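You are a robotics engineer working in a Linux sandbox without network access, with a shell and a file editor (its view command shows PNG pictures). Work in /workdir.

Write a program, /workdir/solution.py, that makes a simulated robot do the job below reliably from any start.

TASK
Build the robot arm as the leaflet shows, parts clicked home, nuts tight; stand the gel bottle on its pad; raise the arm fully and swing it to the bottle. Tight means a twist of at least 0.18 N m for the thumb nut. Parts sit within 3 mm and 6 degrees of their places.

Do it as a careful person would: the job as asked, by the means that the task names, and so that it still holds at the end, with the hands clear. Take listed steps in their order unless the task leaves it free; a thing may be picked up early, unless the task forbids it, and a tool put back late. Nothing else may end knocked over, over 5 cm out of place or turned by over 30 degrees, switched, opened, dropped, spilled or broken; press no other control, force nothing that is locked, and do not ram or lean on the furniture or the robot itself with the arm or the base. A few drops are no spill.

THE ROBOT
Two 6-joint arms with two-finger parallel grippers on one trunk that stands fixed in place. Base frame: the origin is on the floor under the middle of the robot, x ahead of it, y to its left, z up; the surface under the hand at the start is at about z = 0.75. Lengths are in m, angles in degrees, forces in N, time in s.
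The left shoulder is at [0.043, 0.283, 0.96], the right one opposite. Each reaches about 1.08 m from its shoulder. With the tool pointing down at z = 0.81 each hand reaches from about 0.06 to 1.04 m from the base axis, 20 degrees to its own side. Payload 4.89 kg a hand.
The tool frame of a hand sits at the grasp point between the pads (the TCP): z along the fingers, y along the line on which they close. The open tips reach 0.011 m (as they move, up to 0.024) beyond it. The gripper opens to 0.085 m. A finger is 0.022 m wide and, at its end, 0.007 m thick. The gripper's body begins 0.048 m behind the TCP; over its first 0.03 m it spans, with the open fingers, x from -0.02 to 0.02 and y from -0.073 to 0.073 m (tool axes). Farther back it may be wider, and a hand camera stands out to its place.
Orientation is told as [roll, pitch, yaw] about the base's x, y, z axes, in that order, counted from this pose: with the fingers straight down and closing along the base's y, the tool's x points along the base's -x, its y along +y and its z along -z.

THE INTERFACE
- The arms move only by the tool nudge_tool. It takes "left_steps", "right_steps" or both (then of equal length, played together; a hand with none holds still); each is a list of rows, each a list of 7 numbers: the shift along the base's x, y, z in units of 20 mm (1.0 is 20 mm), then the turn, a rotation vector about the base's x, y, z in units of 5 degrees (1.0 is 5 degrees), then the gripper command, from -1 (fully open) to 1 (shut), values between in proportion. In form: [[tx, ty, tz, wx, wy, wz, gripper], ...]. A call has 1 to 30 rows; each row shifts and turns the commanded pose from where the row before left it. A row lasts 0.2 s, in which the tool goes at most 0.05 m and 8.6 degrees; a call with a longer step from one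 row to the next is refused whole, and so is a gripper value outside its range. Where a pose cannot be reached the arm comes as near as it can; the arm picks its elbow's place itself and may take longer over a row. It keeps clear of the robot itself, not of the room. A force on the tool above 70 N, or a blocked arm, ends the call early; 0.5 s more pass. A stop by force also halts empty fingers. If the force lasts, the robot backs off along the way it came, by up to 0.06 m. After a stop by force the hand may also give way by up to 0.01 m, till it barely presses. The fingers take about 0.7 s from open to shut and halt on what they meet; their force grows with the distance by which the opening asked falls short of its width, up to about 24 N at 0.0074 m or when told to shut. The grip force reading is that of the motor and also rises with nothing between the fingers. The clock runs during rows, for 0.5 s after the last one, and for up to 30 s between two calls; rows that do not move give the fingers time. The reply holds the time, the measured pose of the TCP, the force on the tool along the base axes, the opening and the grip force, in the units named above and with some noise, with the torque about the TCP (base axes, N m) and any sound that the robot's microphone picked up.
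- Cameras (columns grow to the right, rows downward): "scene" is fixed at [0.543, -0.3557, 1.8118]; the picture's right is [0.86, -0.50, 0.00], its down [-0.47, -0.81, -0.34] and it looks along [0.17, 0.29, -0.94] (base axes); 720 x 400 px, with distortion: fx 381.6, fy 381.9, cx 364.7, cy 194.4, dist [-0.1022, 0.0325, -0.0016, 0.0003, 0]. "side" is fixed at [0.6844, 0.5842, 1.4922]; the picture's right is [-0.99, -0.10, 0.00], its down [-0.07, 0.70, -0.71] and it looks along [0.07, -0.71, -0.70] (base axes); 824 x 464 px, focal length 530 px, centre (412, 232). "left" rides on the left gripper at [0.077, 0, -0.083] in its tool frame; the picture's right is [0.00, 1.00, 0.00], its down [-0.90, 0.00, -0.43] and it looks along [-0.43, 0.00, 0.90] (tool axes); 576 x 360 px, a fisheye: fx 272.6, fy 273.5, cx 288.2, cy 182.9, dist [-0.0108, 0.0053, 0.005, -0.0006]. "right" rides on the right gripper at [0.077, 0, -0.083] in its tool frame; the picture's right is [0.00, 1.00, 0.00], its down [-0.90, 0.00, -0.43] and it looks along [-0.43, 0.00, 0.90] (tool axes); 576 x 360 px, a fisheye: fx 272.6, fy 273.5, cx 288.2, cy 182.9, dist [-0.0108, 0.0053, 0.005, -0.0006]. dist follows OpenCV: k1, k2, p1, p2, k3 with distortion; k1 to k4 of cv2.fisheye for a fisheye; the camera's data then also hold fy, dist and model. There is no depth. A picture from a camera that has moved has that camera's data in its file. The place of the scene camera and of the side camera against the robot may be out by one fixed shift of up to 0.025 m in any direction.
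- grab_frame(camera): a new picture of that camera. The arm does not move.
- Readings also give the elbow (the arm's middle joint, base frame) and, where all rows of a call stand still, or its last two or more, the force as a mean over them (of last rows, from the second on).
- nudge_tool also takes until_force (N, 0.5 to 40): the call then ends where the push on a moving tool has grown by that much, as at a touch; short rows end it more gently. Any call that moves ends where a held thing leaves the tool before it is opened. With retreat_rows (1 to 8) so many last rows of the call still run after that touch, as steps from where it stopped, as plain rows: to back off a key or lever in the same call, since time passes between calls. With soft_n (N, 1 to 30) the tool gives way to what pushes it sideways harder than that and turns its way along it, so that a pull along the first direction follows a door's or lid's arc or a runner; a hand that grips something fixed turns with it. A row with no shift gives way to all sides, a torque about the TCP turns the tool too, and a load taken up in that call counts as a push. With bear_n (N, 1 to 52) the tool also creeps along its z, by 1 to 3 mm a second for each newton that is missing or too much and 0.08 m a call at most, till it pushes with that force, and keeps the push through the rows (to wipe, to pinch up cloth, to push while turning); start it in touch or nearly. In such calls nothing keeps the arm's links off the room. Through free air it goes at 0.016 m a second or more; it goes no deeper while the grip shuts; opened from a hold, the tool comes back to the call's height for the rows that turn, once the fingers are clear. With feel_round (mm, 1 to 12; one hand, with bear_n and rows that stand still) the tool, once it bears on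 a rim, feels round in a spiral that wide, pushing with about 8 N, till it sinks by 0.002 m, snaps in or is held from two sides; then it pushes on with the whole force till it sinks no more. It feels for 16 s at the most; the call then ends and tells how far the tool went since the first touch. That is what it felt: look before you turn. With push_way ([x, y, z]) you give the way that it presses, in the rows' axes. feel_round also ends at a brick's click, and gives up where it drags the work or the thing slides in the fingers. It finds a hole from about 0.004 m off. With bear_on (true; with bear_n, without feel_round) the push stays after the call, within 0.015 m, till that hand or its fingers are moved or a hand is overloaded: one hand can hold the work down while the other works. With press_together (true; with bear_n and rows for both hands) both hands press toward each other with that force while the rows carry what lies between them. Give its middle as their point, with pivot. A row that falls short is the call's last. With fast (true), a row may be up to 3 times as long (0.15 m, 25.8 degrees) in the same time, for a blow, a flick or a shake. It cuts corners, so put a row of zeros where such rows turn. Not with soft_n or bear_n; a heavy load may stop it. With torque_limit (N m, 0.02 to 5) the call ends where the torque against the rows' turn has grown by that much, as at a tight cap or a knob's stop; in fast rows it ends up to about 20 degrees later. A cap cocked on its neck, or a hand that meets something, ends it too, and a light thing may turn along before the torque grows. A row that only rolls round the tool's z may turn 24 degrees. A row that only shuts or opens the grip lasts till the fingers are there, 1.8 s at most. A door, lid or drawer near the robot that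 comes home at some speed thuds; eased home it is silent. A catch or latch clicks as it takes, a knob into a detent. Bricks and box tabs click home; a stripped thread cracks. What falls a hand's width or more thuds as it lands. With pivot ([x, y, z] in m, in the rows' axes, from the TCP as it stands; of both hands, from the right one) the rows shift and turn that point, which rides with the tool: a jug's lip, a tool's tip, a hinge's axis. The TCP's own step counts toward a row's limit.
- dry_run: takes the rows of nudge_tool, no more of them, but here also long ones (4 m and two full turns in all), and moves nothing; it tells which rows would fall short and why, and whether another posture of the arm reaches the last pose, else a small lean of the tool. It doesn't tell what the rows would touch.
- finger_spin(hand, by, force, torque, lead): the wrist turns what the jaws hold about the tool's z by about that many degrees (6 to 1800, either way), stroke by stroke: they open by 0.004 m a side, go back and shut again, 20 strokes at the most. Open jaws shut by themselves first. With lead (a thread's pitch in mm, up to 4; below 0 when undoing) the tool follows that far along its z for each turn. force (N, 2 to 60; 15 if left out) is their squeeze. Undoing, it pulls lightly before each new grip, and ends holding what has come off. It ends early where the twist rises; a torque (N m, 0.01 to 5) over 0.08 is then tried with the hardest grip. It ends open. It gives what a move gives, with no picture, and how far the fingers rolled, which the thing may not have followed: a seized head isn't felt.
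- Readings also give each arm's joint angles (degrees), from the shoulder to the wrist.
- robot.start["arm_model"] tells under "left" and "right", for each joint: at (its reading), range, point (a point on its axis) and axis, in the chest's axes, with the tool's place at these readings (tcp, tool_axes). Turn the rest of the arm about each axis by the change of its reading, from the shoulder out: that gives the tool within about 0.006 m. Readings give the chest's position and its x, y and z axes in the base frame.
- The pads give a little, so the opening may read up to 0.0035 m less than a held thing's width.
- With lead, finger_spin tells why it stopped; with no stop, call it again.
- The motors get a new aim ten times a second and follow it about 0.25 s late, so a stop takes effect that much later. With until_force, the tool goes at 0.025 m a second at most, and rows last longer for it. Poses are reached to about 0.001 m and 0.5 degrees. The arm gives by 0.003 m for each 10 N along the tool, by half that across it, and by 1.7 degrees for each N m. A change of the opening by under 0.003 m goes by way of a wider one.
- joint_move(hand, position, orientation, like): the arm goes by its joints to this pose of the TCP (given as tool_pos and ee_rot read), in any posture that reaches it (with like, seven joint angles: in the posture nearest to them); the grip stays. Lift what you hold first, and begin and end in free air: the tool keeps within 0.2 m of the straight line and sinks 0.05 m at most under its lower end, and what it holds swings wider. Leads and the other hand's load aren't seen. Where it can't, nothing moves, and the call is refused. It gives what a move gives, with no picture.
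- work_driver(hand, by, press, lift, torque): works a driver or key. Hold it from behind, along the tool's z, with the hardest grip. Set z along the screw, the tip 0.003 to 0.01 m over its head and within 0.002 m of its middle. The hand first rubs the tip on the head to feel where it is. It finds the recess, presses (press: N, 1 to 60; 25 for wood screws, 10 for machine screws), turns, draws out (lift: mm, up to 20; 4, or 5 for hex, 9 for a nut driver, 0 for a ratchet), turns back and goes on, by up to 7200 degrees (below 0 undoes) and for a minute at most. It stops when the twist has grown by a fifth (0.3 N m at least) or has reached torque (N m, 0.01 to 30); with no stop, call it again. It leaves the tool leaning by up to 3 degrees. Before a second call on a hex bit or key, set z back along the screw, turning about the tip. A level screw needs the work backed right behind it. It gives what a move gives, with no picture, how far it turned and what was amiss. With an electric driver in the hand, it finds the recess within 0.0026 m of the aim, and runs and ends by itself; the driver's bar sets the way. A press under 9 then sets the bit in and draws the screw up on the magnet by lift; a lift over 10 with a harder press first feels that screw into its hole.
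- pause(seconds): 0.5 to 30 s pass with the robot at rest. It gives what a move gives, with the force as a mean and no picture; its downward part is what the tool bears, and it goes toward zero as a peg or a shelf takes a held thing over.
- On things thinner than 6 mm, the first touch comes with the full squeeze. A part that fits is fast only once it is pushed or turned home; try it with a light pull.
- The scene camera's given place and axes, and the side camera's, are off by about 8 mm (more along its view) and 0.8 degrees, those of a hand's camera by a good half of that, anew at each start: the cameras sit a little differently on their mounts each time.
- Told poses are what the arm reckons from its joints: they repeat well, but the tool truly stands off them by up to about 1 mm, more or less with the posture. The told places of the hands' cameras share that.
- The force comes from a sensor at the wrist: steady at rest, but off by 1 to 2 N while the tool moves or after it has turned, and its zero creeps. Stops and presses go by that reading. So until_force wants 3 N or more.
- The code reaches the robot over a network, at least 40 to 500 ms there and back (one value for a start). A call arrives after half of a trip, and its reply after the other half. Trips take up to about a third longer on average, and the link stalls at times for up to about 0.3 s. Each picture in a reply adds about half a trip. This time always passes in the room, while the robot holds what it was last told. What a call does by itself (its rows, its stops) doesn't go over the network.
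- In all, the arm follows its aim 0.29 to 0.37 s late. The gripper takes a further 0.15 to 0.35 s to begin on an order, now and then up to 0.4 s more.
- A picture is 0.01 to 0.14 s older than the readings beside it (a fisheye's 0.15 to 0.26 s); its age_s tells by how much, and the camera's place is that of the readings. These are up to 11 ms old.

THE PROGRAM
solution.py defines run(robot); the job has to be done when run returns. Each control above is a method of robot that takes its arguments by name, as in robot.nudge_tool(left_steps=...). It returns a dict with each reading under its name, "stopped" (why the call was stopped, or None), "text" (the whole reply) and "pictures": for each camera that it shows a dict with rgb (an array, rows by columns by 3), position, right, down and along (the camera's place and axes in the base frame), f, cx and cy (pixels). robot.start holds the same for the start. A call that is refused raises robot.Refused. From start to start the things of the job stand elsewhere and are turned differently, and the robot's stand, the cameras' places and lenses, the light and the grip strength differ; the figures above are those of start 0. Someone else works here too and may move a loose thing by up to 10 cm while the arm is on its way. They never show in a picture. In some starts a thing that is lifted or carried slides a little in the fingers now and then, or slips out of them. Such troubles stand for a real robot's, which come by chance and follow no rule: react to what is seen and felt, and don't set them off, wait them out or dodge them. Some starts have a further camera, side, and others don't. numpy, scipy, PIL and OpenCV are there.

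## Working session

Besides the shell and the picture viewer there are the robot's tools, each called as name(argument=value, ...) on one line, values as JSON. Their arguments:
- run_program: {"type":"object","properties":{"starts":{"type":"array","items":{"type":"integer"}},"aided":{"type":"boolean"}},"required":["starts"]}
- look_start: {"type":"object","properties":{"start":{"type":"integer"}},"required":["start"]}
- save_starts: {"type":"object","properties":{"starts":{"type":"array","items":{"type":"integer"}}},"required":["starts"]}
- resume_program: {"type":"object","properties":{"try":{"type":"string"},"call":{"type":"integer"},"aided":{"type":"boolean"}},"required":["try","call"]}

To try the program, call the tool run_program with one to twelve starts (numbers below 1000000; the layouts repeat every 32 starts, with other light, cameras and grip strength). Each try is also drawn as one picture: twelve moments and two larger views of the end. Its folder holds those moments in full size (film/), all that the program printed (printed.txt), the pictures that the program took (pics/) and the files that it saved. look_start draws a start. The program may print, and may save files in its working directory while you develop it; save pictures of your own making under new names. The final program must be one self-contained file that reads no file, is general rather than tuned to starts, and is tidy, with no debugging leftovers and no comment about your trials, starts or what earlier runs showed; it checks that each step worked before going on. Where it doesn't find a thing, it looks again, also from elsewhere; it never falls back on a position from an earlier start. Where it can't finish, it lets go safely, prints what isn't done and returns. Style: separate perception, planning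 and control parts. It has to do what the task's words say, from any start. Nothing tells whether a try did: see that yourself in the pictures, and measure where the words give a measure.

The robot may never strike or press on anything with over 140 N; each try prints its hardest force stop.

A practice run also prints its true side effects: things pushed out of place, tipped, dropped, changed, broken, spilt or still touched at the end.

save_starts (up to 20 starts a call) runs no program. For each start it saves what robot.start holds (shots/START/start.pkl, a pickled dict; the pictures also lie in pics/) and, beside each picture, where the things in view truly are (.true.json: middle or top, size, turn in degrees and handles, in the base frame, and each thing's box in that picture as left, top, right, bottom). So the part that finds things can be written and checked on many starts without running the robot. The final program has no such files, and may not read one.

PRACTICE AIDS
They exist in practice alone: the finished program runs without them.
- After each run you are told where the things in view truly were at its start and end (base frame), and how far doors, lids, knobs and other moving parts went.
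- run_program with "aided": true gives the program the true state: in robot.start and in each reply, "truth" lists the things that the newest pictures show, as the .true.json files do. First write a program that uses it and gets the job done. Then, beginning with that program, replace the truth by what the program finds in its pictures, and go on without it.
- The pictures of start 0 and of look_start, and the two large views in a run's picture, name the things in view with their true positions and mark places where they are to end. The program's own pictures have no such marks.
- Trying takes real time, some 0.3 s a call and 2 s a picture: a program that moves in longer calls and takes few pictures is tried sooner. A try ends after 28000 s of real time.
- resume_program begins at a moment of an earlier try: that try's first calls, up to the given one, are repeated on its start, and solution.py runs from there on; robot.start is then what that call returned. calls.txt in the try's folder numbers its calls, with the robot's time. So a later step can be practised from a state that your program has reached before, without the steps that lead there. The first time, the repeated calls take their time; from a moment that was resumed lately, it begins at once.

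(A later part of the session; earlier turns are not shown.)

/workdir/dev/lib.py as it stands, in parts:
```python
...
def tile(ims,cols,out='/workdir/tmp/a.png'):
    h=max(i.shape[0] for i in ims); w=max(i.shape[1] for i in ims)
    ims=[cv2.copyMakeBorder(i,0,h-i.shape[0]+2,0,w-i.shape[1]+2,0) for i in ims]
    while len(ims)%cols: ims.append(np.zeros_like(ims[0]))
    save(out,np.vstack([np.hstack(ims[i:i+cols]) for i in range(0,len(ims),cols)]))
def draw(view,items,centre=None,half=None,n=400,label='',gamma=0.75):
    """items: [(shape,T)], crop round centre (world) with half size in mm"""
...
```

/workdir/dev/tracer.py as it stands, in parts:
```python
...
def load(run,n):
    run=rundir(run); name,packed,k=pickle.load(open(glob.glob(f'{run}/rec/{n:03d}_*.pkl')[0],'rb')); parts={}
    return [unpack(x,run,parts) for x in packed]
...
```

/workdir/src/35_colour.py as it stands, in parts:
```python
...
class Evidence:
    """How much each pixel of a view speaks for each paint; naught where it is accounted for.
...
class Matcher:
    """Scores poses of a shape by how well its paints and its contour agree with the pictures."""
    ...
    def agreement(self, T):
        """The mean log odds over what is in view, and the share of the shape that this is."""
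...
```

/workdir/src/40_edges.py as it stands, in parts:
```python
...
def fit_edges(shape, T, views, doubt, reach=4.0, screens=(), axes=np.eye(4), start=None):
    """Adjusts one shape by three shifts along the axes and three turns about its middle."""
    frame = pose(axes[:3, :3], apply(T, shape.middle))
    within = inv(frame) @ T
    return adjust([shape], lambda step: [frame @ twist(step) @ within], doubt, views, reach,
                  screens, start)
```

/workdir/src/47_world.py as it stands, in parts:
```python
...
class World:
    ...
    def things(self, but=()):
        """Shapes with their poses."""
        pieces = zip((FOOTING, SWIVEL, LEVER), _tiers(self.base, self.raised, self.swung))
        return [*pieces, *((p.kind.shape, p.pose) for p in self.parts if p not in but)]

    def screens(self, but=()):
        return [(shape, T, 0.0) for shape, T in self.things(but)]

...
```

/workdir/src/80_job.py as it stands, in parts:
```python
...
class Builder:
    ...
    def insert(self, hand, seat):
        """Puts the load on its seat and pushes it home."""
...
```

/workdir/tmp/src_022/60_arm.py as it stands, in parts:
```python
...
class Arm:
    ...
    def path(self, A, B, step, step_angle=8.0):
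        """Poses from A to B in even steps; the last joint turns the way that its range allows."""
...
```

run_program(starts=[33,34,35,38,41,45])

```text
start 33: the program ran to its end; ended at 1108 s after 332 calls; force stops 0; side effects: none; picture: runs/024_start33/film.png
truly, at the start (base frame, m): arm base middle [0.797, -0.2, 0.795], turned -96.0 degrees; teal forearm middle [0.581, -0.314, 0.77], turned -91.0 degrees; hand gel bottle middle [0.783, -0.476, 0.794], turned 81.0 degrees; blue cell middle [0.749, 0.277, 0.759], turned 118.0 degrees; blue cell middle [0.6, 0.273, 0.759], turned 156.0 degrees; battery cover middle [0.868, 0.15, 0.773], turned -36.0 degrees; orange shoulder motor middle [0.693, 0.042, 0.797], turned 174.0 degrees; brass counterweight middle [0.679, 0.26, 0.763], turned -61.0 degrees; thumb nut middle [0.77, 0.12, 0.767], turned 0.0 degrees; thumb nut middle [0.576, 0.208, 0.767], turned 20.0 degrees; cream wrist motor middle [0.751, 0.025, 0.779], turned 26.0 degrees; orange gripper block middle [0.71, 0.103, 0.77], turned -123.0 degrees; jaw middle [0.625, -0.014, 0.766], turned -123.0 degrees; jaw middle [0.58, 0.144, 0.766], turned -67.0 degrees; blue press top middle [0.783, -0.476, 0.85], turned to 0.0 degrees (shut 0.0, open 20.0); gel bottle cap middle [0.783, -0.476, 0.836], turned 81.0 degrees
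truly, at the end (base frame, m): arm base middle [0.797, -0.2, 0.795], turned -96.0 degrees; teal forearm middle [0.793, -0.195, 0.887], turned -118.0 degrees; hand gel bottle middle [0.721, -0.322, 0.814], turned 101.0 degrees; blue cell middle [0.737, -0.151, 0.784], turned -96.0 degrees; blue cell middle [0.744, -0.077, 0.785], turned -96.0 degrees; battery cover middle [0.741, -0.114, 0.785], turned -96.0 degrees; orange shoulder motor middle [0.879, -0.124, 0.819], turned 60.0 degrees; brass counterweight middle [0.866, -0.066, 0.818], turned 60.0 degrees; thumb nut middle [0.825, -0.139, 0.867], turned -49.0 degrees; thumb nut middle [0.801, -0.18, 0.889], turned -81.0 degrees; cream wrist motor middle [0.787, -0.208, 0.917], turned 61.0 degrees; orange gripper block middle [0.767, -0.245, 0.927], turned -119.0 degrees; jaw middle [0.779, -0.269, 0.943], turned -119.0 degrees; jaw middle [0.74, -0.247, 0.944], turned -119.0 degrees
truly, parts that move: blue press top turns from 0 (shut) to 20 (open) degrees: 0 at the start, 0 to 0 on the way, 0 at the end; upper arm turns from 0 (shut) to 25 (open) degrees: -0 at the start, -0 to 25 on the way, 24.9 at the end; arm turntable turns from 0 (shut) to 24 (open) degrees: 0 at the start, 0 to 24 on the way, 24 at the end
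332 The arm is built, raised and swung.

start 34: the program ran to its end; ended at 1702 s after 788 calls; force stops 0; side effects: gel bottle disc was changed; picture: runs/024_start34/film.png
truly, at the start (base frame, m): arm base middle [0.711, -0.198, 0.796], turned -91.0 degrees; teal forearm middle [0.537, -0.256, 0.774], turned -59.0 degrees; hand gel bottle middle [0.563, -0.427, 0.794], turned -145.0 degrees; blue cell middle [0.689, 0.08, 0.769], turned 175.0 degrees; blue cell middle [0.561, 0.039, 0.769], turned -91.0 degrees; battery cover middle [0.782, 0.086, 0.773], turned -91.0 degrees; orange shoulder motor middle [0.686, 0.165, 0.797], turned 64.0 degrees; brass counterweight middle [0.522, -0.046, 0.769], turned 61.0 degrees; thumb nut middle [0.637, 0.148, 0.767], turned -91.0 degrees; thumb nut middle [0.508, 0.051, 0.761], turned -146.0 degrees; cream wrist motor middle [0.54, 0.198, 0.774], turned 128.0 degrees; orange gripper block middle [0.705, 0.023, 0.77], turned 100.0 degrees; jaw middle [0.677, 0.246, 0.756], turned 169.0 degrees; jaw middle [0.617, 0.076, 0.766], turned -88.0 degrees; blue press top middle [0.563, -0.427, 0.85], turned to 0.0 degrees (shut 0.0, open 20.0); gel bottle cap middle [0.563, -0.427, 0.836], turned -145.0 degrees
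truly, at the end (base frame, m): arm base middle [0.711, -0.198, 0.796], turned -91.0 degrees; teal forearm middle [0.748, -0.221, 0.838], turned -90.0 degrees; hand gel bottle middle [0.61, -0.427, 0.762], turned 114.0 degrees; blue cell middle [0.647, -0.081, 0.786], turned -90.0 degrees; blue cell middle [0.646, -0.155, 0.785], turned -91.0 degrees; battery cover middle [0.647, -0.118, 0.786], turned -91.0 degrees; orange shoulder motor middle [0.789, -0.099, 0.82], turned 90.0 degrees; brass counterweight middle [0.75, -0.058, 0.837], turned 89.0 degrees; thumb nut middle [0.748, -0.207, 0.847], turned -158.0 degrees; thumb nut middle [0.748, -0.155, 0.847], turned -142.0 degrees; cream wrist motor middle [0.748, -0.247, 0.859], turned -91.0 degrees; orange gripper block middle [0.748, -0.289, 0.851], turned 90.0 degrees; jaw middle [0.726, -0.31, 0.86], turned -90.0 degrees; jaw middle [0.771, -0.31, 0.86], turned -90.0 degrees; blue press top middle [0.559, -0.449, 0.762], turned to 20.0 degrees (shut 0.0, open 20.0); gel bottle cap middle [0.572, -0.444, 0.762], turned 114.0 degrees
truly, parts that move: blue press top turns from 0 (shut) to 20 (open) degrees: 0 at the start, 0 to 20 on the way, 20 at the end; upper arm turns from 0 (shut) to 25 (open) degrees: -0 at the start, -0 to 0.1 on the way, -0 at the end; battery tester lid turns from 0 (shut) to 125 (open) degrees: -0 at the start, -0 to -0 on the way, -0 at the end; test button slides from 0 (shut) to 2 (open) mm: -0 at the start, -0 to -0 on the way, -0 at the end; arm turntable turns from 0 (shut) to 24 (open) degrees: -0 at the start, -0 to 0.6 on the way, 0 at the end; battery charger lid turns from 0 (shut) to 125 (open) degrees: -0 at the start, -0 to -0 on the way, -0 at the end
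309 Setback: the gel bottle doesn't sit in the fingers as it should
318 Setback: the gel bottle isn't where it was
390 Setback: no loose gel bottle is to be seen
427 Setback: the gel bottle isn't where it was
498 Setback: no loose gel bottle is to be seen
530 Setback: no loose gel bottle is to be seen
562 Setback: no loose gel bottle is to be seen
594 Setback: no loose gel bottle is to be seen
626 Setback: no loose gel bottle is to be seen
658 Setback: no loose gel bottle is to be seen
690 Setback: no loose gel bottle is to be seen
722 Setback: no loose gel bottle is to be seen
754 Setback: no loose gel bottle is to be seen
786 Setback: no loose gel bottle is to be seen
788 Not done: fit the gel bottle; raise and swing the arm

start 35: the program ran to its end; ended at 1128 s after 354 calls; force stops 0; side effects: none; picture: runs/024_start35/film.png
truly, at the start (base frame, m): arm base middle [0.82, -0.19, 0.796], turned -90.0 degrees; teal forearm middle [0.606, -0.237, 0.76], turned 89.0 degrees; hand gel bottle middle [0.798, -0.465, 0.794], turned -115.0 degrees; blue cell middle [0.667, 0.135, 0.769], turned -90.0 degrees; blue cell middle [0.781, 0.224, 0.759], turned 112.0 degrees; battery cover middle [0.926, 0.124, 0.773], turned -11.0 degrees; orange shoulder motor middle [0.785, 0.124, 0.797], turned -178.0 degrees; brass counterweight middle [0.733, 0.139, 0.769], turned -125.0 degrees; thumb nut middle [0.637, 0.21, 0.757], turned 69.0 degrees; thumb nut middle [0.611, 0.161, 0.759], turned 148.0 degrees; cream wrist motor middle [0.628, 0.078, 0.779], turned 19.0 degrees; orange gripper block middle [0.791, 0.063, 0.77], turned 126.0 degrees; jaw middle [0.669, 0.024, 0.766], turned 95.0 degrees; jaw middle [0.605, 0.004, 0.756], turned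 101.0 degrees; arm kit board middle [0.772, -0.09, 0.758], turned -90.0 degrees; upper arm middle [0.857, -0.123, 0.82], turned to -0.0 degrees (shut 0.0, open 25.0)
truly, at the end (base frame, m): arm base middle [0.82, -0.19, 0.796], turned -90.0 degrees; teal forearm middle [0.606, -0.237, 0.76], turned 89.0 degrees; hand gel bottle middle [0.798, -0.465, 0.794], turned -115.0 degrees; blue cell middle [0.732, -0.018, 0.781], turned -90.0 degrees; blue cell middle [0.755, -0.073, 0.785], turned -90.0 degrees; battery cover middle [0.926, 0.124, 0.773], turned -11.0 degrees; orange shoulder motor middle [0.785, 0.124, 0.797], turned -178.0 degrees; brass counterweight middle [0.733, 0.139, 0.769], turned -125.0 degrees; thumb nut middle [0.637, 0.21, 0.757], turned 69.0 degrees; thumb nut middle [0.611, 0.162, 0.759], turned 148.0 degrees; cream wrist motor middle [0.628, 0.078, 0.779], turned 19.0 degrees; orange gripper block middle [0.791, 0.063, 0.77], turned 126.0 degrees; jaw middle [0.669, 0.024, 0.766], turned 95.0 degrees; jaw middle [0.605, 0.004, 0.756], turned 101.0 degrees
truly, parts that move: upper arm turns from 0 (shut) to 25 (open) degrees: -0 at the start, -0 to -0 on the way, -0 at the end; blue press top turns from 0 (shut) to 20 (open) degrees: 0 at the start, 0 to 0 on the way, 0 at the end; arm turntable turns from 0 (shut) to 24 (open) degrees: 0 at the start, 0 to 0 on the way, 0 at the end
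46 Setback: the cell slipped out of the fingers
85 Setback: the forearm isn't where it was
99 Setback: the forearm isn't where it was
113 Setback: the forearm isn't where it was
127 Setback: the forearm isn't where it was
141 Setback: the forearm isn't where it was
155 Setback: the forearm isn't where it was
169 Setback: the forearm isn't where it was
183 Setback: the forearm isn't where it was
197 Setback: the forearm isn't where it was
211 Setback: the forearm isn't where it was
225 Setback: the forearm isn't where it was
239 Setback: the forearm isn't where it was
253 Setback: the forearm isn't where it was
267 Setback: the forearm isn't where it was
281 Setback: the forearm isn't where it was
295 Setback: the forearm isn't where it was
309 Setback: the forearm isn't where it was
323 Setback: the forearm isn't where it was
337 Setback: the forearm isn't where it was
351 Setback: the forearm isn't where it was
354 Not done: fit a cell; fit the battery cover; fit the counterweight; fit the shoulder motor; fit the forearm; fit a thumb nut; fit the gripper block; fit the wrist motor; fit a jaw; fit the gel bottle; raise and swing the arm

start 38: the program ran to its end; ended at 1609 s after 494 calls; force stops 0; side effects: none; picture: runs/024_start38/film.png
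truly, at the start (base frame, m): arm base middle [0.77, -0.24, 0.796], turned -90.0 degrees; teal forearm middle [0.617, -0.308, 0.777], turned -90.0 degrees; hand gel bottle middle [0.689, -0.559, 0.794], turned -171.0 degrees; blue cell middle [0.692, 0.16, 0.765], turned 67.0 degrees; blue cell middle [0.651, 0.169, 0.759], turned 180.0 degrees; battery cover middle [0.837, 0.045, 0.773], turned -90.0 degrees; orange shoulder motor middle [0.648, -0.007, 0.797], turned -174.0 degrees; brass counterweight middle [0.759, -0.034, 0.769], turned 76.0 degrees; thumb nut middle [0.695, 0.069, 0.767], turned 31.0 degrees; thumb nut middle [0.573, 0.166, 0.757], turned 104.0 degrees; cream wrist motor middle [0.598, -0.161, 0.779], turned 98.0 degrees; orange gripper block middle [0.747, 0.038, 0.77], turned 4.0 degrees; jaw middle [0.594, -0.073, 0.766], turned 2.0 degrees; jaw middle [0.553, -0.165, 0.756], turned 88.0 degrees; blue press top middle [0.689, -0.559, 0.85], turned to 0.0 degrees (shut 0.0, open 20.0); gel bottle cap middle [0.689, -0.559, 0.836], turned -171.0 degrees
truly, at the end (base frame, m): arm base middle [0.77, -0.24, 0.796], turned -90.0 degrees; teal forearm middle [0.766, -0.235, 0.888], turned -113.0 degrees; hand gel bottle middle [0.706, -0.367, 0.816], turned 79.0 degrees; blue cell middle [0.705, -0.197, 0.785], turned -91.0 degrees; blue cell middle [0.705, -0.123, 0.785], turned -90.0 degrees; battery cover middle [0.705, -0.16, 0.786], turned -90.0 degrees; orange shoulder motor middle [0.844, -0.156, 0.82], turned -114.0 degrees; brass counterweight middle [0.825, -0.1, 0.818], turned 66.0 degrees; thumb nut middle [0.791, -0.176, 0.868], turned -47.0 degrees; thumb nut middle [0.772, -0.219, 0.89], turned -34.0 degrees; cream wrist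 motor middle [0.76, -0.248, 0.917], turned 66.0 degrees; orange gripper block middle [0.744, -0.287, 0.927], turned 67.0 degrees; jaw middle [0.718, -0.292, 0.945], turned -113.0 degrees; jaw middle [0.759, -0.31, 0.944], turned -113.0 degrees; blue press top middle [0.706, -0.367, 0.872], turned to 0.0 degrees (shut 0.0, open 20.0); gel bottle cap middle [0.706, -0.367, 0.858], turned 79.0 degrees
truly, parts that move: blue press top turns from 0 (shut) to 20 (open) degrees: 0 at the start, 0 to 0 on the way, 0 at the end; upper arm turns from 0 (shut) to 25 (open) degrees: -0 at the start, -0 to 25 on the way, 24.8 at the end; arm turntable turns from 0 (shut) to 24 (open) degrees: 0 at the start, 0 to 24 on the way, 24 at the end; battery charger lid turns from 0 (shut) to 125 (open) degrees: -0 at the start, -0 to -0 on the way, -0 at the end
85 Setback: the battery cover slipped out of the fingers
161 Setback: the shoulder motor slipped out of the fingers
244 Setback: the thumb nut slipped out of the fingers
308 Setback: the base isn't where it was
350 Setback: the gripper block isn't where it was
394 Setback: the wrist motor slipped out of the fingers
494 The arm is built, raised and swung.

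start 41: the program ran to its end; ended at 1227 s after 373 calls; force stops 0; side effects: none; picture: runs/024_start41/film.png
truly, at the start (base frame, m): arm base middle [0.82, -0.19, 0.796], turned -90.0 degrees; teal forearm middle [0.826, -0.464, 0.76], turned 114.0 degrees; hand gel bottle middle [0.685, -0.518, 0.794], turned -108.0 degrees; blue cell middle [0.704, 0.14, 0.769], turned -179.0 degrees; blue cell middle [0.708, 0.058, 0.769], turned 64.0 degrees; battery cover middle [0.926, 0.072, 0.773], turned 51.0 degrees; orange shoulder motor middle [0.834, 0.087, 0.797], turned 88.0 degrees; brass counterweight middle [0.827, 0.223, 0.759], turned -68.0 degrees; thumb nut middle [0.707, 0.236, 0.757], turned -94.0 degrees; thumb nut middle [0.791, 0.104, 0.767], turned 119.0 degrees; cream wrist motor middle [0.776, 0.024, 0.779], turned -108.0 degrees; orange gripper block middle [0.605, -0.055, 0.765], turned -174.0 degrees; jaw middle [0.651, 0.246, 0.756], turned 115.0 degrees; jaw middle [0.625, -0.305, 0.766], turned -5.0 degrees; blue press top middle [0.685, -0.518, 0.85], turned to 0.0 degrees (shut 0.0, open 20.0); arm kit board middle [0.772, -0.09, 0.758], turned -90.0 degrees
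truly, at the end (base frame, m): arm base middle [0.82, -0.19, 0.796], turned -90.0 degrees; teal forearm middle [0.816, -0.185, 0.888], turned -113.0 degrees; hand gel bottle middle [0.755, -0.318, 0.816], turned 106.0 degrees; blue cell middle [0.755, -0.147, 0.786], turned -90.0 degrees; blue cell middle [0.755, -0.073, 0.785], turned -90.0 degrees; battery cover middle [0.755, -0.11, 0.786], turned -90.0 degrees; orange shoulder motor middle [0.893, -0.106, 0.82], turned 66.0 degrees; brass counterweight middle [0.875, -0.05, 0.818], turned -114.0 degrees; thumb nut middle [0.822, -0.169, 0.89], turned -157.0 degrees; thumb nut middle [0.841, -0.126, 0.868], turned 101.0 degrees; cream wrist motor middle [0.81, -0.198, 0.917], turned -114.0 degrees; orange gripper block middle [0.794, -0.236, 0.927], turned 66.0 degrees; jaw middle [0.767, -0.241, 0.944], turned -113.0 degrees; jaw middle [0.808, -0.259, 0.944], turned -114.0 degrees
truly, parts that move: blue press top turns from 0 (shut) to 20 (open) degrees: 0 at the start, 0 to 0 on the way, 0 at the end; upper arm turns from 0 (shut) to 25 (open) degrees: -0 at the start, -0 to 25 on the way, 24.8 at the end; arm turntable turns from 0 (shut) to 24 (open) degrees: 0 at the start, 0 to 24 on the way, 24 at the end
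146 Setback: the thumb nut isn't where it was
373 The arm is built, raised and swung.

start 45: the program ran to its end; ended at 1078 s after 319 calls; force stops 0; side effects: none; picture: runs/024_start45/film.png
truly, at the start (base frame, m): arm base middle [0.797, -0.298, 0.796], turned 83.0 degrees; teal forearm middle [0.6, -0.408, 0.776], turned 69.0 degrees; hand gel bottle middle [0.71, -0.533, 0.794], turned 125.0 degrees; blue cell middle [0.672, 0.134, 0.759], turned -103.0 degrees; blue cell middle [0.58, -0.141, 0.769], turned -35.0 degrees; battery cover middle [0.848, 0.011, 0.773], turned 0.0 degrees; orange shoulder motor middle [0.777, -0.073, 0.797], turned 71.0 degrees; brass counterweight middle [0.714, -0.057, 0.769], turned 133.0 degrees; thumb nut middle [0.574, 0.101, 0.759], turned 40.0 degrees; thumb nut middle [0.591, -0.084, 0.767], turned -143.0 degrees; cream wrist motor middle [0.714, 0.045, 0.779], turned -38.0 degrees; orange gripper block middle [0.731, 0.127, 0.76], turned -137.0 degrees; jaw middle [0.654, 0.019, 0.766], turned 91.0 degrees; jaw middle [0.642, -0.166, 0.766], turned -90.0 degrees; upper arm middle [0.752, -0.36, 0.82], turned to -0.0 degrees (shut 0.0, open 25.0); blue press top middle [0.71, -0.533, 0.85], turned to 0.0 degrees (shut 0.0, open 20.0)
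truly, at the end (base frame, m): arm base middle [0.797, -0.298, 0.796], turned 83.0 degrees; teal forearm middle [0.801, -0.304, 0.887], turned 60.0 degrees; hand gel bottle middle [0.876, -0.179, 0.816], turned -114.0 degrees; blue cell middle [0.848, -0.422, 0.785], turned 83.0 degrees; blue cell middle [0.857, -0.349, 0.785], turned 83.0 degrees; battery cover middle [0.852, -0.385, 0.786], turned 83.0 degrees; orange shoulder motor middle [0.714, -0.373, 0.82], turned 58.0 degrees; brass counterweight middle [0.726, -0.431, 0.818], turned 59.0 degrees; thumb nut middle [0.793, -0.319, 0.89], turned 50.0 degrees; thumb nut middle [0.769, -0.359, 0.868], turned 128.0 degrees; cream wrist motor middle [0.808, -0.292, 0.917], turned 60.0 degrees; orange gripper block middle [0.829, -0.256, 0.927], turned -120.0 degrees; jaw middle [0.818, -0.232, 0.944], turned 60.0 degrees; jaw middle [0.857, -0.254, 0.944], turned 59.0 degrees
truly, parts that move: upper arm turns from 0 (shut) to 25 (open) degrees: -0 at the start, -0 to 25 on the way, 24.8 at the end; blue press top turns from 0 (shut) to 20 (open) degrees: 0 at the start, 0 to 0 on the way, 0 at the end; battery charger lid turns from 0 (shut) to 125 (open) degrees: -0 at the start, -0 to -0 on the way, -0 at the end; arm turntable turns from 0 (shut) to 24 (open) degrees: 0 at the start, 0 to 24 on the way, 24 at the end
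319 The arm is built, raised and swung.
```

```bash
cd /workdir; export OMP_NUM_THREADS=1; sed -n '/=== gel/,+32p' runs/024_start34/log.txt | head -40 | cut -c1-200; echo; sed -n '/INJECT drop/,+36p' runs/024_start35/log.txt | cut -c1-200
```

```text
297 === gel bottle t=1235 clock=1001
297 #141 plan_transfer right w25 lean 0/0 cost 0.3 slack 417/323 seat [128 -64 12] 
301 #142 examine True gel bottle [564 -428 801] yaw -139 tilt 0 flat moved 0.3 merit 0.69 
301 #143 vanished [] 
301 #144 plan_transfer right w25 lean 0/0 cost 0.3 slack 417/323 seat [128 -64 12] 
303 #145 correction [-0.7 0.8 0.1 0 0 0.2] merit 0.71 
305    feel False [0 0.1 0.6 -0.1 0.1 -0.1] F [-0.5 1.1 0.4]
306    grip 25.3
309 #146 fit_held NONE 
309 SAY Setback: the gel bottle doesn't sit in the fingers as it should
310    !  heard: click
311    feel False [0.3 1.2 0 -0.4 -0.6 -0.5] F [-0.4 -1.9 2.3]
312    feel True [0.1 -1.1 9 -0.3 0.1 -0.3] F [-0.2 -2.1 -0.8]
314 === gel bottle t=1279 clock=1046
314 #147 plan_transfer right w25 lean 1/0 cost 0.6 slack 418/323 seat [128 -64 12] 
318 #148 examine False gel bottle [564 -427 807] yaw 41 tilt 1 flat moved 0.0 merit 0.14 
318 #149 vanished [] 
318 SAY Setback: the gel bottle isn't where it was
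327 #150 track_base True [0.1 0.3 -0.1 -0.1] joints 0.1 -0.5 
327 #151 find_parts missing ['gel bottle']  
358 #152 find_parts missing ['gel bottle']  4s
358 === gel bottle t=1345 clock=1113
390 #153 find_parts missing ['gel bottle']  4s
390 SAY Setback: no loose gel bottle is to be seen
390 === gel bottle t=1393 clock=1155
422 #154 find_parts missing [] gel bottle [1074 390 942] yaw 11 tilt 82 0.63 4s
422 #155 plan_transfer NONE 
427 #156 examine False gel bottle [1074 390 942] yaw 11 tilt 82 moved 0.0 merit -0.35 
427 #157 vanished [] 
427 SAY Setback: the gel bottle isn't where it was
435 #158 track_base False [0 0 0 0] joints 0.1 -0.5 
435 #159 find_parts missing ['gel bottle']  
466 #160 find_parts missing ['gel bottle']  4s
466 === gel bottle t=1509 clock=1269
498 #161 find_parts missing ['gel bottle']  4s
498 SAY Setback: no loose gel bottle is to be seen
498 === gel bottle t=1550 clock=1311
530 #162 find_parts missing ['gel bottle']  4s
530 SAY Setback: no loose gel bottle is to be seen
530 === gel bottle t=1590 clock=1353

 44 INJECT drop at [733 -21 817]
 46 SAY Setback: the cell slipped out of the fingers
 57 #8 track_base True [-0.2 0 -0.1 0.1] joints 0.0 0.1 
 57 #9 find_parts missing [] cell [732 -17 781] yaw -91 tilt 23 0.96 
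 57 === cell t=335 clock=160
 57 #10 plan_transfer left w18 lean 0/0 cost 1.0 slack 177/69 seat [-117 -65 16] 
 57 #11 plan_transfer right w18 lean 23/0 cost 2.4 slack 77/144 seat [-117 -65 16] 
 62 #12 examine True cell [782 223 760] yaw 112 tilt 0 flat moved 0.7 merit 0.95 
 62 #13 vanished [] 
 62 #14 plan_transfer left w18 lean 0/0 cost 1.0 slack 176/69 seat [-117 -65 16] 
 64 #15 correction [0.1 0.1 0 0 0 0.5] merit 0.93 
 66    feel False [-0.3 -0.1 -0.1 0.1 -0.1 0] F [-0.3 0.4 -0.2]
 67    grip 18.1
 70 #16 fit_held [0.4 0.4 -0.6 0 0.4 0] merit 0.95 
 70 #17 track_base True [0.5 -0.5 0.4 0] joints -0.1 -0.3 
 70 #18 sight_seat [0 0 0 0 0 0] 
 71    above [0.8 0.1 20.1 -0.3 0.1 -0.1]
 72    feel True [0.5 0.1 8.6 -0.3 0.2 -0.1] F [-1.1 0 -2.3]
 73    press 8  [0.2 0.1 3.2 -0.3 0.1 -0.1] F [-2.3 0.7 4.8]
 74    !  heard: snap
 74    press 11  [0.3 0.2 1.3 -0.4 -0.2 -0.1] F [-4.5 2.5 10.3]
 78 #19 track_base True [-0.3 -0.8 0.1 -0.5] joints -0.0 -0.6 
 78 #20 misfit 1.3 
 78 === cell t=405 clock=215
 78 #21 plan_transfer right w18 lean 23/0 cost 2.4 slack 77/175 seat [-43 -65 16] 
 85 #22 examine True cell [732 -17 781] yaw -92 tilt 23 moved 0.2 merit 0.77 
 85 #23 vanished ['forearm'] 
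 85 SAY Setback: the forearm isn't where it was
 94 #24 track_base True [-0.4 1.6 -0.3 0.2] joints -0.6 -0.4 
 94 #25 find_parts missing [] forearm [607 -237 759] yaw 89 tilt 0 flat 0.89 5s
 94 === cell t=466 clock=266
 94 #26 plan_transfer right w18 lean 23/0 cost 2.3 slack 77/174 seat [-43 -65 16] 
 99 #27 examine True cell [732 -17 780] yaw -91 tilt 23 moved 0.3 merit 0.84 
 99 #28 vanished ['forearm'] 
 99 SAY Setback: the forearm isn't where it was
108 #29 track_base True [0 -0.1 0 0] joints -0.5 -0.3 
108 #30 find_parts missing [] forearm [607 -237 760] yaw 89 tilt 0 flat 0.91 4s
```

```bash
cd /workdir; export OMP_NUM_THREADS=1; cat > tmp/t.py <<'EOF'
import sys; sys.path.insert(0,'/workdir/dev')
from tracer import *
ims=[]
p,v,w=load('024_start34',145); ims.append(draw(v,[(p.kind.shape,p.pose)],None,None,720,'145'))
p,v,w=load('024_start34',146); ims.append(draw(v,[(p.kind.shape,p.pose)],None,None,720,'146'))
f=fit_edges(p.kind.shape, p.pose, [v], [1.5, 0.6, 0.8, 0.2, 1.2, 0.2], 6, w.screens([p]), v.tool); m=Matcher(p.kind.shape,[Evidence(v,w.things([p]),p)]); print(f.values,f.support,f.wanted,m.agreement(f.pose))
p,V,w=load('024_start34',148); ims+=[draw(v,[(p.kind.shape,p.pose)],None,None,720,'148') for v in V]
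w,V=load('024_start35',23); p=[p for p in w.parts if p.kind is FOREARM][0]; ims+=[draw(v,[(p.kind.shape,p.pose)],None,None,720,'35#23') for v in V]
print([Matcher(p.kind.shape,[Evidence(v)]).agreement(p.pose) for v in V])
tile(ims,2)
EOF
python tmp/t.py
```

```text
[ 0.294  0.054  0.051  0.015 -0.079 -0.001] 0.2397565532301725 97.27313894401087 (np.float64(-1.6967949193084737), np.float32(0.29954255))
[(np.float64(1.3448231624841382), np.float32(0.88953024)), (np.float64(-1.7797880238158073), np.float32(1.0))]
```

View /workdir/tmp/a.png

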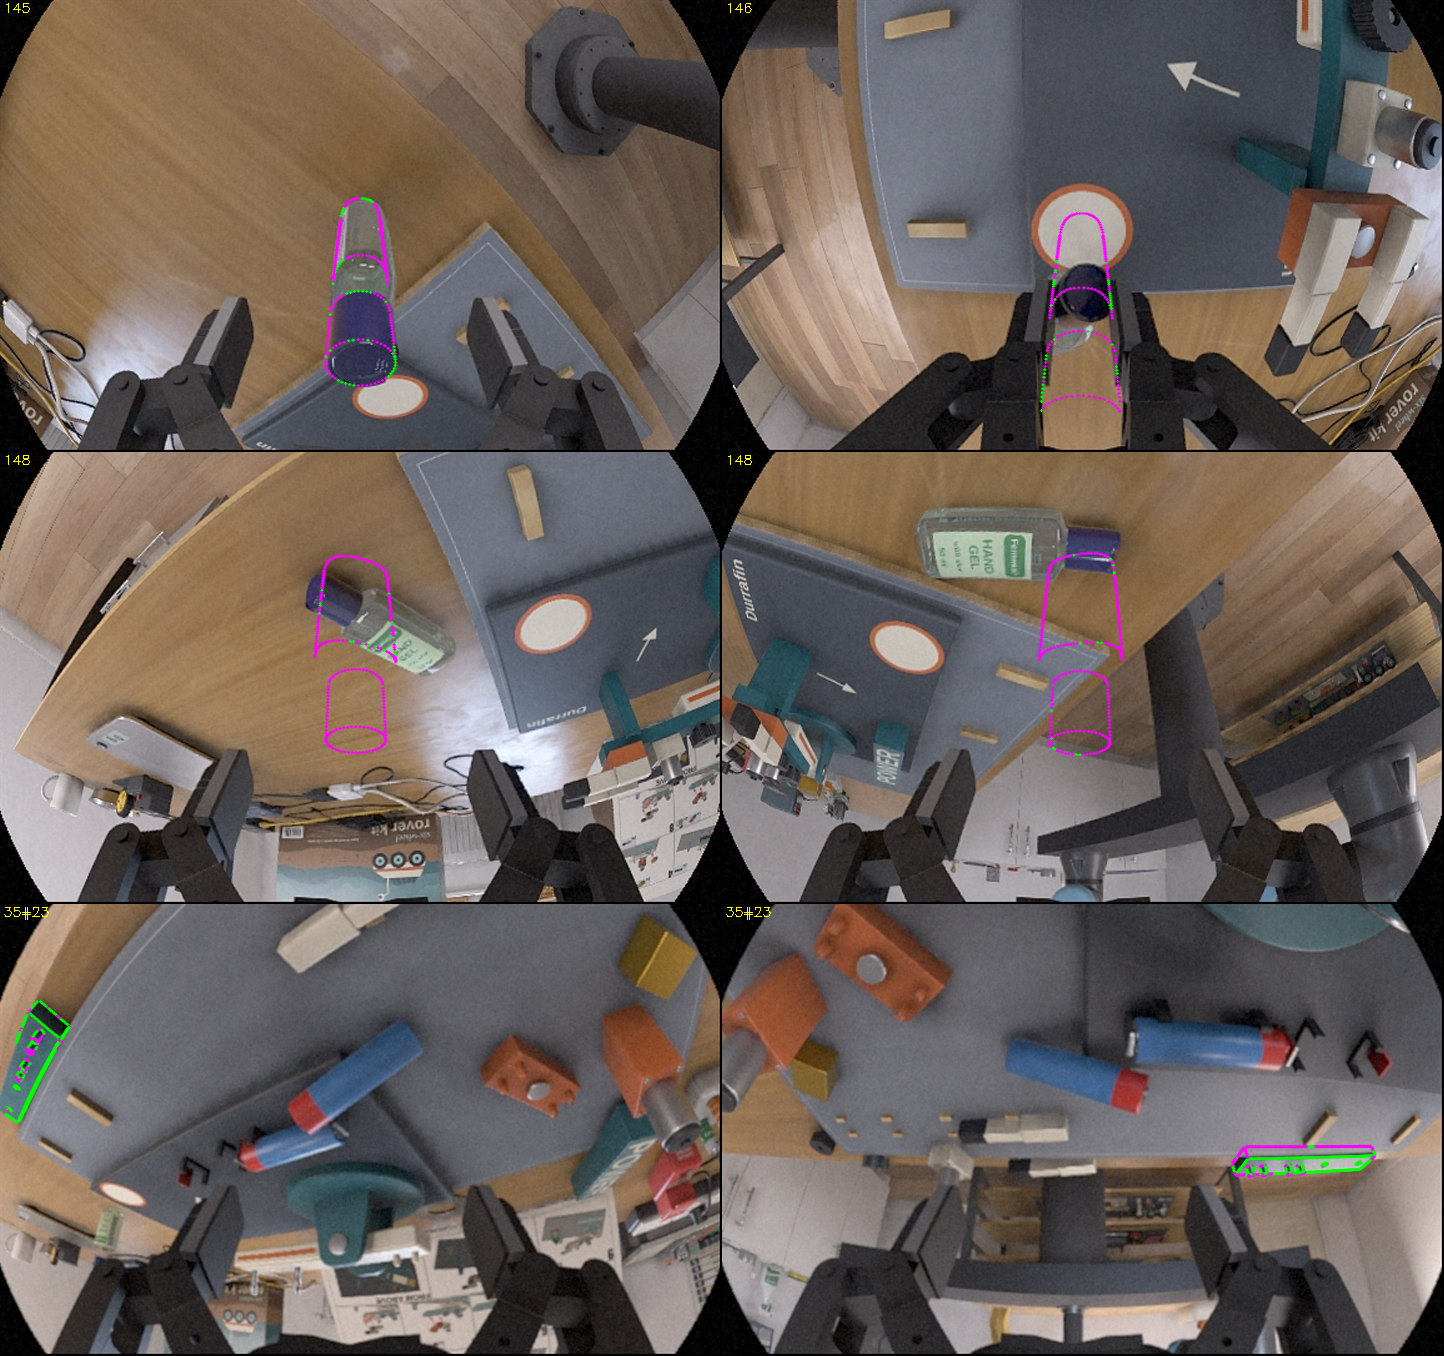

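```bash
cd /workdir; python tmp/brief.py 024_start38 024_start41 024_start33 024_start45 | cut -c1-330; python tmp/brief.py 024_start34 | head -18| cut -c1-250
```

```text
## 024_start33
 #1find []  21s
32 cell #4 t0f m.94 lw18 0/0 c1 touch9 p8:4 SNAP p11:2 mis1.1
54 cell #14 t0f m.91 lw18 0/0 c1 touch9 p8:5 SNAP p11:2 mis1.2
75 cover #24 t0f m.81 lw32 0/0 c1 touch18 p8:2 SNAP p11:0 mis1.2
95 count #34 t25 m.90 lw30 25/0 c5 STOP #37corr [-0.2 0.2 0 0.8 0 1.7] merit 0.93 #38held [-1 0.1 3.5 0 -2.7 0] merit 1.02 touch4
110 count #40 t0f m.83 moved2.2 rw30 0/1 c0 touch2 SNAP p8:-2 mis0.8
131 motor #50 t0f m.74 moved2.2 rw36 0/0 c0 touch7 SNAP p8:2 mis0.4
150 forea
150 0) #59joints True -0.3 0.3 #64 t0f m.89 rw28 0/1 c1 touch26 p8:11 p11FR:1 mis7.1 mis1.2
178 nut #77 t0f m.78 rw24 0/0 c1 touch7 p8:4 spinF spinF spinT mis0.2
199 nut #87 t0f m.79 rw24 0/0 c1 #91held [0 0.3 0 0 -0.1 0] merit 0.27 touch7 p8:5 spinF spinF spinT mis0.7
220 block #97 t0f m.70 rw28 0/0 c1 SNAP touch2 mis2.5 mis1.0
242 motor #109 t0f m.66 moved2.2 rw22 0/0 c1 SNAP touch2 mis1.2
260 jaw #120 t0f m.86 rw13 0/0 c2 SNAP touch3 mis1.9
278 jaw #130 t0f m.81 rw13 0/0 c2 touch2 SNAP p8:-0 mis2.1
297 bottl #140 t0f m.68 rw25 0/0 c0 touch1 mis1.6
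315 24.0) #149joints True -0.0 -0.5 CLICK
327 24.0) #153joints True 25.0 23.1 <332 The arm is built, raised and swung.> <332 END t=1278 cpu=112 mem=480>
## 024_start38
 #1find []  33s
32 cell #4 t0f m.86 rw18 0/0 c1 touch8 p8:3 SNAP p11:1 mis1.4
52 cell #14 t11 m.84 lw18 11/0 c2 touch6 SNAP p8:0 mis1.0
72 cover #24 t0f m.72 lw32 0/0 c1 <<drop at [763 -69 871]>> THUD <85 Setback: the battery cover slipped out of the fingers> #28base True [2 0.7 1 0.1] joints 0.2 0.2 #29find [] battery cover [768 -75 793] yaw -123 tilt 75 0.69 22s
96 cover #31 t77 m.78 rw27 24/60 c12 STOP #34corr [-1.3 -0.3 0.4 -0.3 -0.2 0.1] merit 0.42 touch5
111 cover #37 t90f m.75 rw32 75/15 c3 SNAP touch2 mis1.6
130 count #47 t0f m.64 rw30 0/0 c0 SNAP touch2 mis0.8
148 motor #57 t0f m.78 moved2.3 rw36 0/0 c0 <<drop at [724 -59 905]>> THUD <161 Setback: the shoulder motor slipped out of the fingers> #62find [] shoulder motor [726 -2 774] yaw 15 tilt 90 flat 0.70 3s
171 motor #64 t90f m.75 moved2.3 lw36 30/60 c7 STOP touch4
188 motor #70 t0f m.80 moved2.2 rw36 0/0 c0 SNAP touch3 mis0.4
208 forea
208 0) #79joints True -0.1 0.3 #84 t1 m.87 rw28 1/0 c2 touch4 p8:0 mis2.4
231 nut #95 t0f m.78 moved2.2 rw24 0/0 c1 <<drop at [730 -12 881]>> THUD <244 Setback: the thumb nut slipped out of the fingers> #100find [] thumb nut [730 -13 768] yaw -76 tilt 0 flat 0.78 
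254 nut #103 t0f m.78 rw24 0/0 c1 touch8 p8:6 spinF spinF spinT mis0.2
275 nut #113 t0f m.78 moved2.3 rw24 0/0 c1 touch7 p8:5 spinF spinF spinT mis1.0 <<base>>
296 block #123 t0f m.74 rw28 0/0 c1 #128base False [0 0 0 0] joints 0.2 0.3 <308 Setback: the base isn't where it was> touch3 #130joints True 0.2 8s
344 block #134 t0f m.32 <350 Setback: the gripper block isn't where it was> #137find [] gripper block [783 105 771] yaw 11 tilt 0 flat 0.86 3s
360 block #139 t0f m.75 moved2.4 rw28 0/0 c1 SNAP touch3 mis2.0
380 motor #149 t0f m.84 rw22 0/0 c1 <<drop at [632 -181 895]>> THUD <394 Setback: the wrist motor slipped out of the fingers> #154find [] wrist motor [632 -182 780] yaw 75 tilt 0 flat 0.79 
404 motor #156 t0f m.72 rw22 0/0 c1 SNAP touch2 mis1.0
422 jaw #167 t0f m.89 rw13 0/0 c2 SNAP touch1 mis0.8
440 jaw #177 t0f m.88 rw13 0/0 c2 SNAP touch2 mis0.2
459 bottl #187 t0f m.67 rw25 0/0 c0 touch2 mis1.5
477 24.0) #196joints True 0.2 -0.5 CLICK
489 24.0) #200joints True 25.1 23.3 <494 The arm is built, raised and swung.> <494 END t=1776 cpu=244 mem=507>
## 024_start41
 #1find []  24s
32 cell #4 t0f m.95 lw18 0/0 c1 touch14 p8:7 SNAP p11FR:1 mis0.7
55 cell #14 t0f m.83 rw18 0/0 c1 touch7 SNAP p8:2 mis2.4
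76 cover #24 t9 m.78 rw32 25/30 c6 SNAP touch3 mis3.7 mis0.4
99 count #36 t0f m.83 lw26 15/15 c2 SNAP touch2 mis0.7
121 motor #46 t0f m.81 rw36 15/15 c3 touch8 SNAP p8:-0 mis0.3
142 forea
142 0) #55joints True 0.2 0.3 #58GONE ['thumb nut']  <146 Setback: the thumb nut isn't where it was> #60find [] thumb nut [796 155 768] yaw -136 tilt 0 flat 0.84 
155 forea
155 0) #61joints True 0.1 0.4 #66 t0f m.96 rw28 0/0 c1 touch2 p8:0 mis1.4
179 nut #77 t0f m.77 lw24 0/0 c5 STOP touch4
195 nut #84 t0f m.79 rw24 0/0 c1 touch13 p8:6 spinF spinF spinT mis1.0
218 nut #94 t0f m.75 lw24 0/0 c6 STOP touch3
235 nut #100 t0f m.85 rw24 0/0 c1 touch14 p8:6 spinF spinF spinT mis0.2
258 block #110 t20 m.78 rw28 20/0 c3 touch12 p8:9 SNAP p11FR:2 mis2.8 mis0.6
282 motor #122 t0f m.76 rw22 0/0 c1 SNAP touch2 mis1.2
300 jaw #133 t0f m.91 rw13 0/0 c2 SNAP touch2 mis0.5
319 jaw #143 t0f m.85 rw13 0/0 c2 touch8 SNAP p8:0 mis0.2
338 bottl #153 t0f m.73 rw25 0/0 c0 touch2 mis0.5
356 24.0) #162joints True 0.1 0.0 CLICK
368 24.0) #166joints True 25.0 23.5 <373 The arm is built, raised and swung.> <373 END t=1439 cpu=133 mem=479>
## 024_start45
 #1find []  25s
32 cell #4 t0f m.96 moved2.4 rw18 0/0 c1 touch14 p8:6 SNAP p11:1 mis0.7
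52 cell #14 t0f m.00 moved2.3 rw18 0/0 c1 touch7 SNAP p8:1 mis1.2
71 cover #24 t0f m.81 moved2.1 rw32 0/0 c0 SNAP touch2 mis0.8
89 count #34 t0f m.81 moved2.6 rw30 0/2 c1 touch2 SNAP p8:-1 mis0.5
108 motor #44 t0f m.89 moved2.3 rw36 0/0 c0 SNAP touch2 mis0.7
126 forea
126 0) #53joints True -0.1 -0.0 #58 t3 m.69 moved36.4 rw28 3/0 c2 touch4 p8:0 mis1.5
149 nut #69 t0f m.82 moved2.3 rw24 0/0 c1 #73held [-0.3 0.1 -0.5 0 -0.3 0] merit 0.35 touch9 p8:6 spinF spinF spinT mis0.6
170 nut #79 t22 m.77 lw24 19/3 c6 STOP touch3
186 nut #85 t0f m.82 moved2.5 rw24 0/0 c1 #89held [-0.1 0 -0.1 0 0.1 0] merit 0.31 touch8 p8:6 spinF spinF spinT mis0.7
209 block #95 t0f m.75 moved2.4 rw28 0/0 c1 SNAP touch3 mis1.4
227 motor #105 t0f m.81 moved2.2 rw22 0/0 c1 SNAP touch3 mis1.7
245 jaw #116 t0f m.89 moved2.1 rw13 0/0 c2 SNAP touch2 mis0.5
263 jaw #126 t0f m.84 moved3.1 rw13 0/0 c2 SNAP touch2 mis2.0
283 bottl #136 t0f m.74 rw25 0/0 c0 mis0.7
301 24.0) #145joints True 0.0 0.4 CLICK
314 24.0) #149joints True 24.7 24.0 <319 The arm is built, raised and swung.> <319 END t=1226 cpu=109 mem=479>
## 024_start34
 #1find []  29s
32 cell #4 t0f m.90 rw18 0/0 c1 touch9 SNAP p8:2 mis2.5
51 cell #14 t0f m.89 rw18 0/0 c1 touch8 p8:3 SNAP p11:1 mis1.1
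71 cover #24 t0f m.83 rw32 0/0 c0 SNAP touch2 mis1.7
89 count #34 t0f m.90 rw30 0/1 c0 SNAP touch1 mis0.5
107 motor #44 t0f m.81 rw36 0/0 c1 #47corr [-0.1 0.5 -0.1 0 0 1.6] merit 0.85 touch11 SNAP p8:3 mis1.1
126 forea
126 0) #53joints True -0.3 -0.2 #58 t3 m.92 rw28 3/0 c2 touch4 p8:1 mis0.7
149 nut #69 t0f m.71 rw24 0/0 c1 #73held [0.4 0.2 -0.2 0 -0.3 0] merit 0.29 touch6 p8:4 spinF spinF spinT mis0.6
170 nut #79 t48 m.74 rw24 45/3 c7 STOP touch5
185 nut #85 t0f m.81 rw24 0/0 c1 touch13 p8:6 spinF spinF spinT mis0.5
206 block #95 t0f m.90 rw28 0/0 c1 touch8 SNAP p8:0 mis1.2
225 motor #105 t23 m.79 lw22 23/0 c6 STOP touch4
241 motor #111 t0f m.76 rw22 0/0 c1 #114corr [-0.1 0.4 0 0 0 1.6] merit 0.77 SNAP touch2 mis1.1
261 jaw #122 t0f m.86 rw13 0/0 c2 SNAP touch2 mis1.6
279 jaw #132 t0f m.88 rw13 15/15 c3 SNAP mis1.0
297 bottl #142 t0f m.69 rw25 0/0 c0 #146held NONE <309 Setback: the gel bottle doesn't sit in the fingers as it should> CLICK touch9
```

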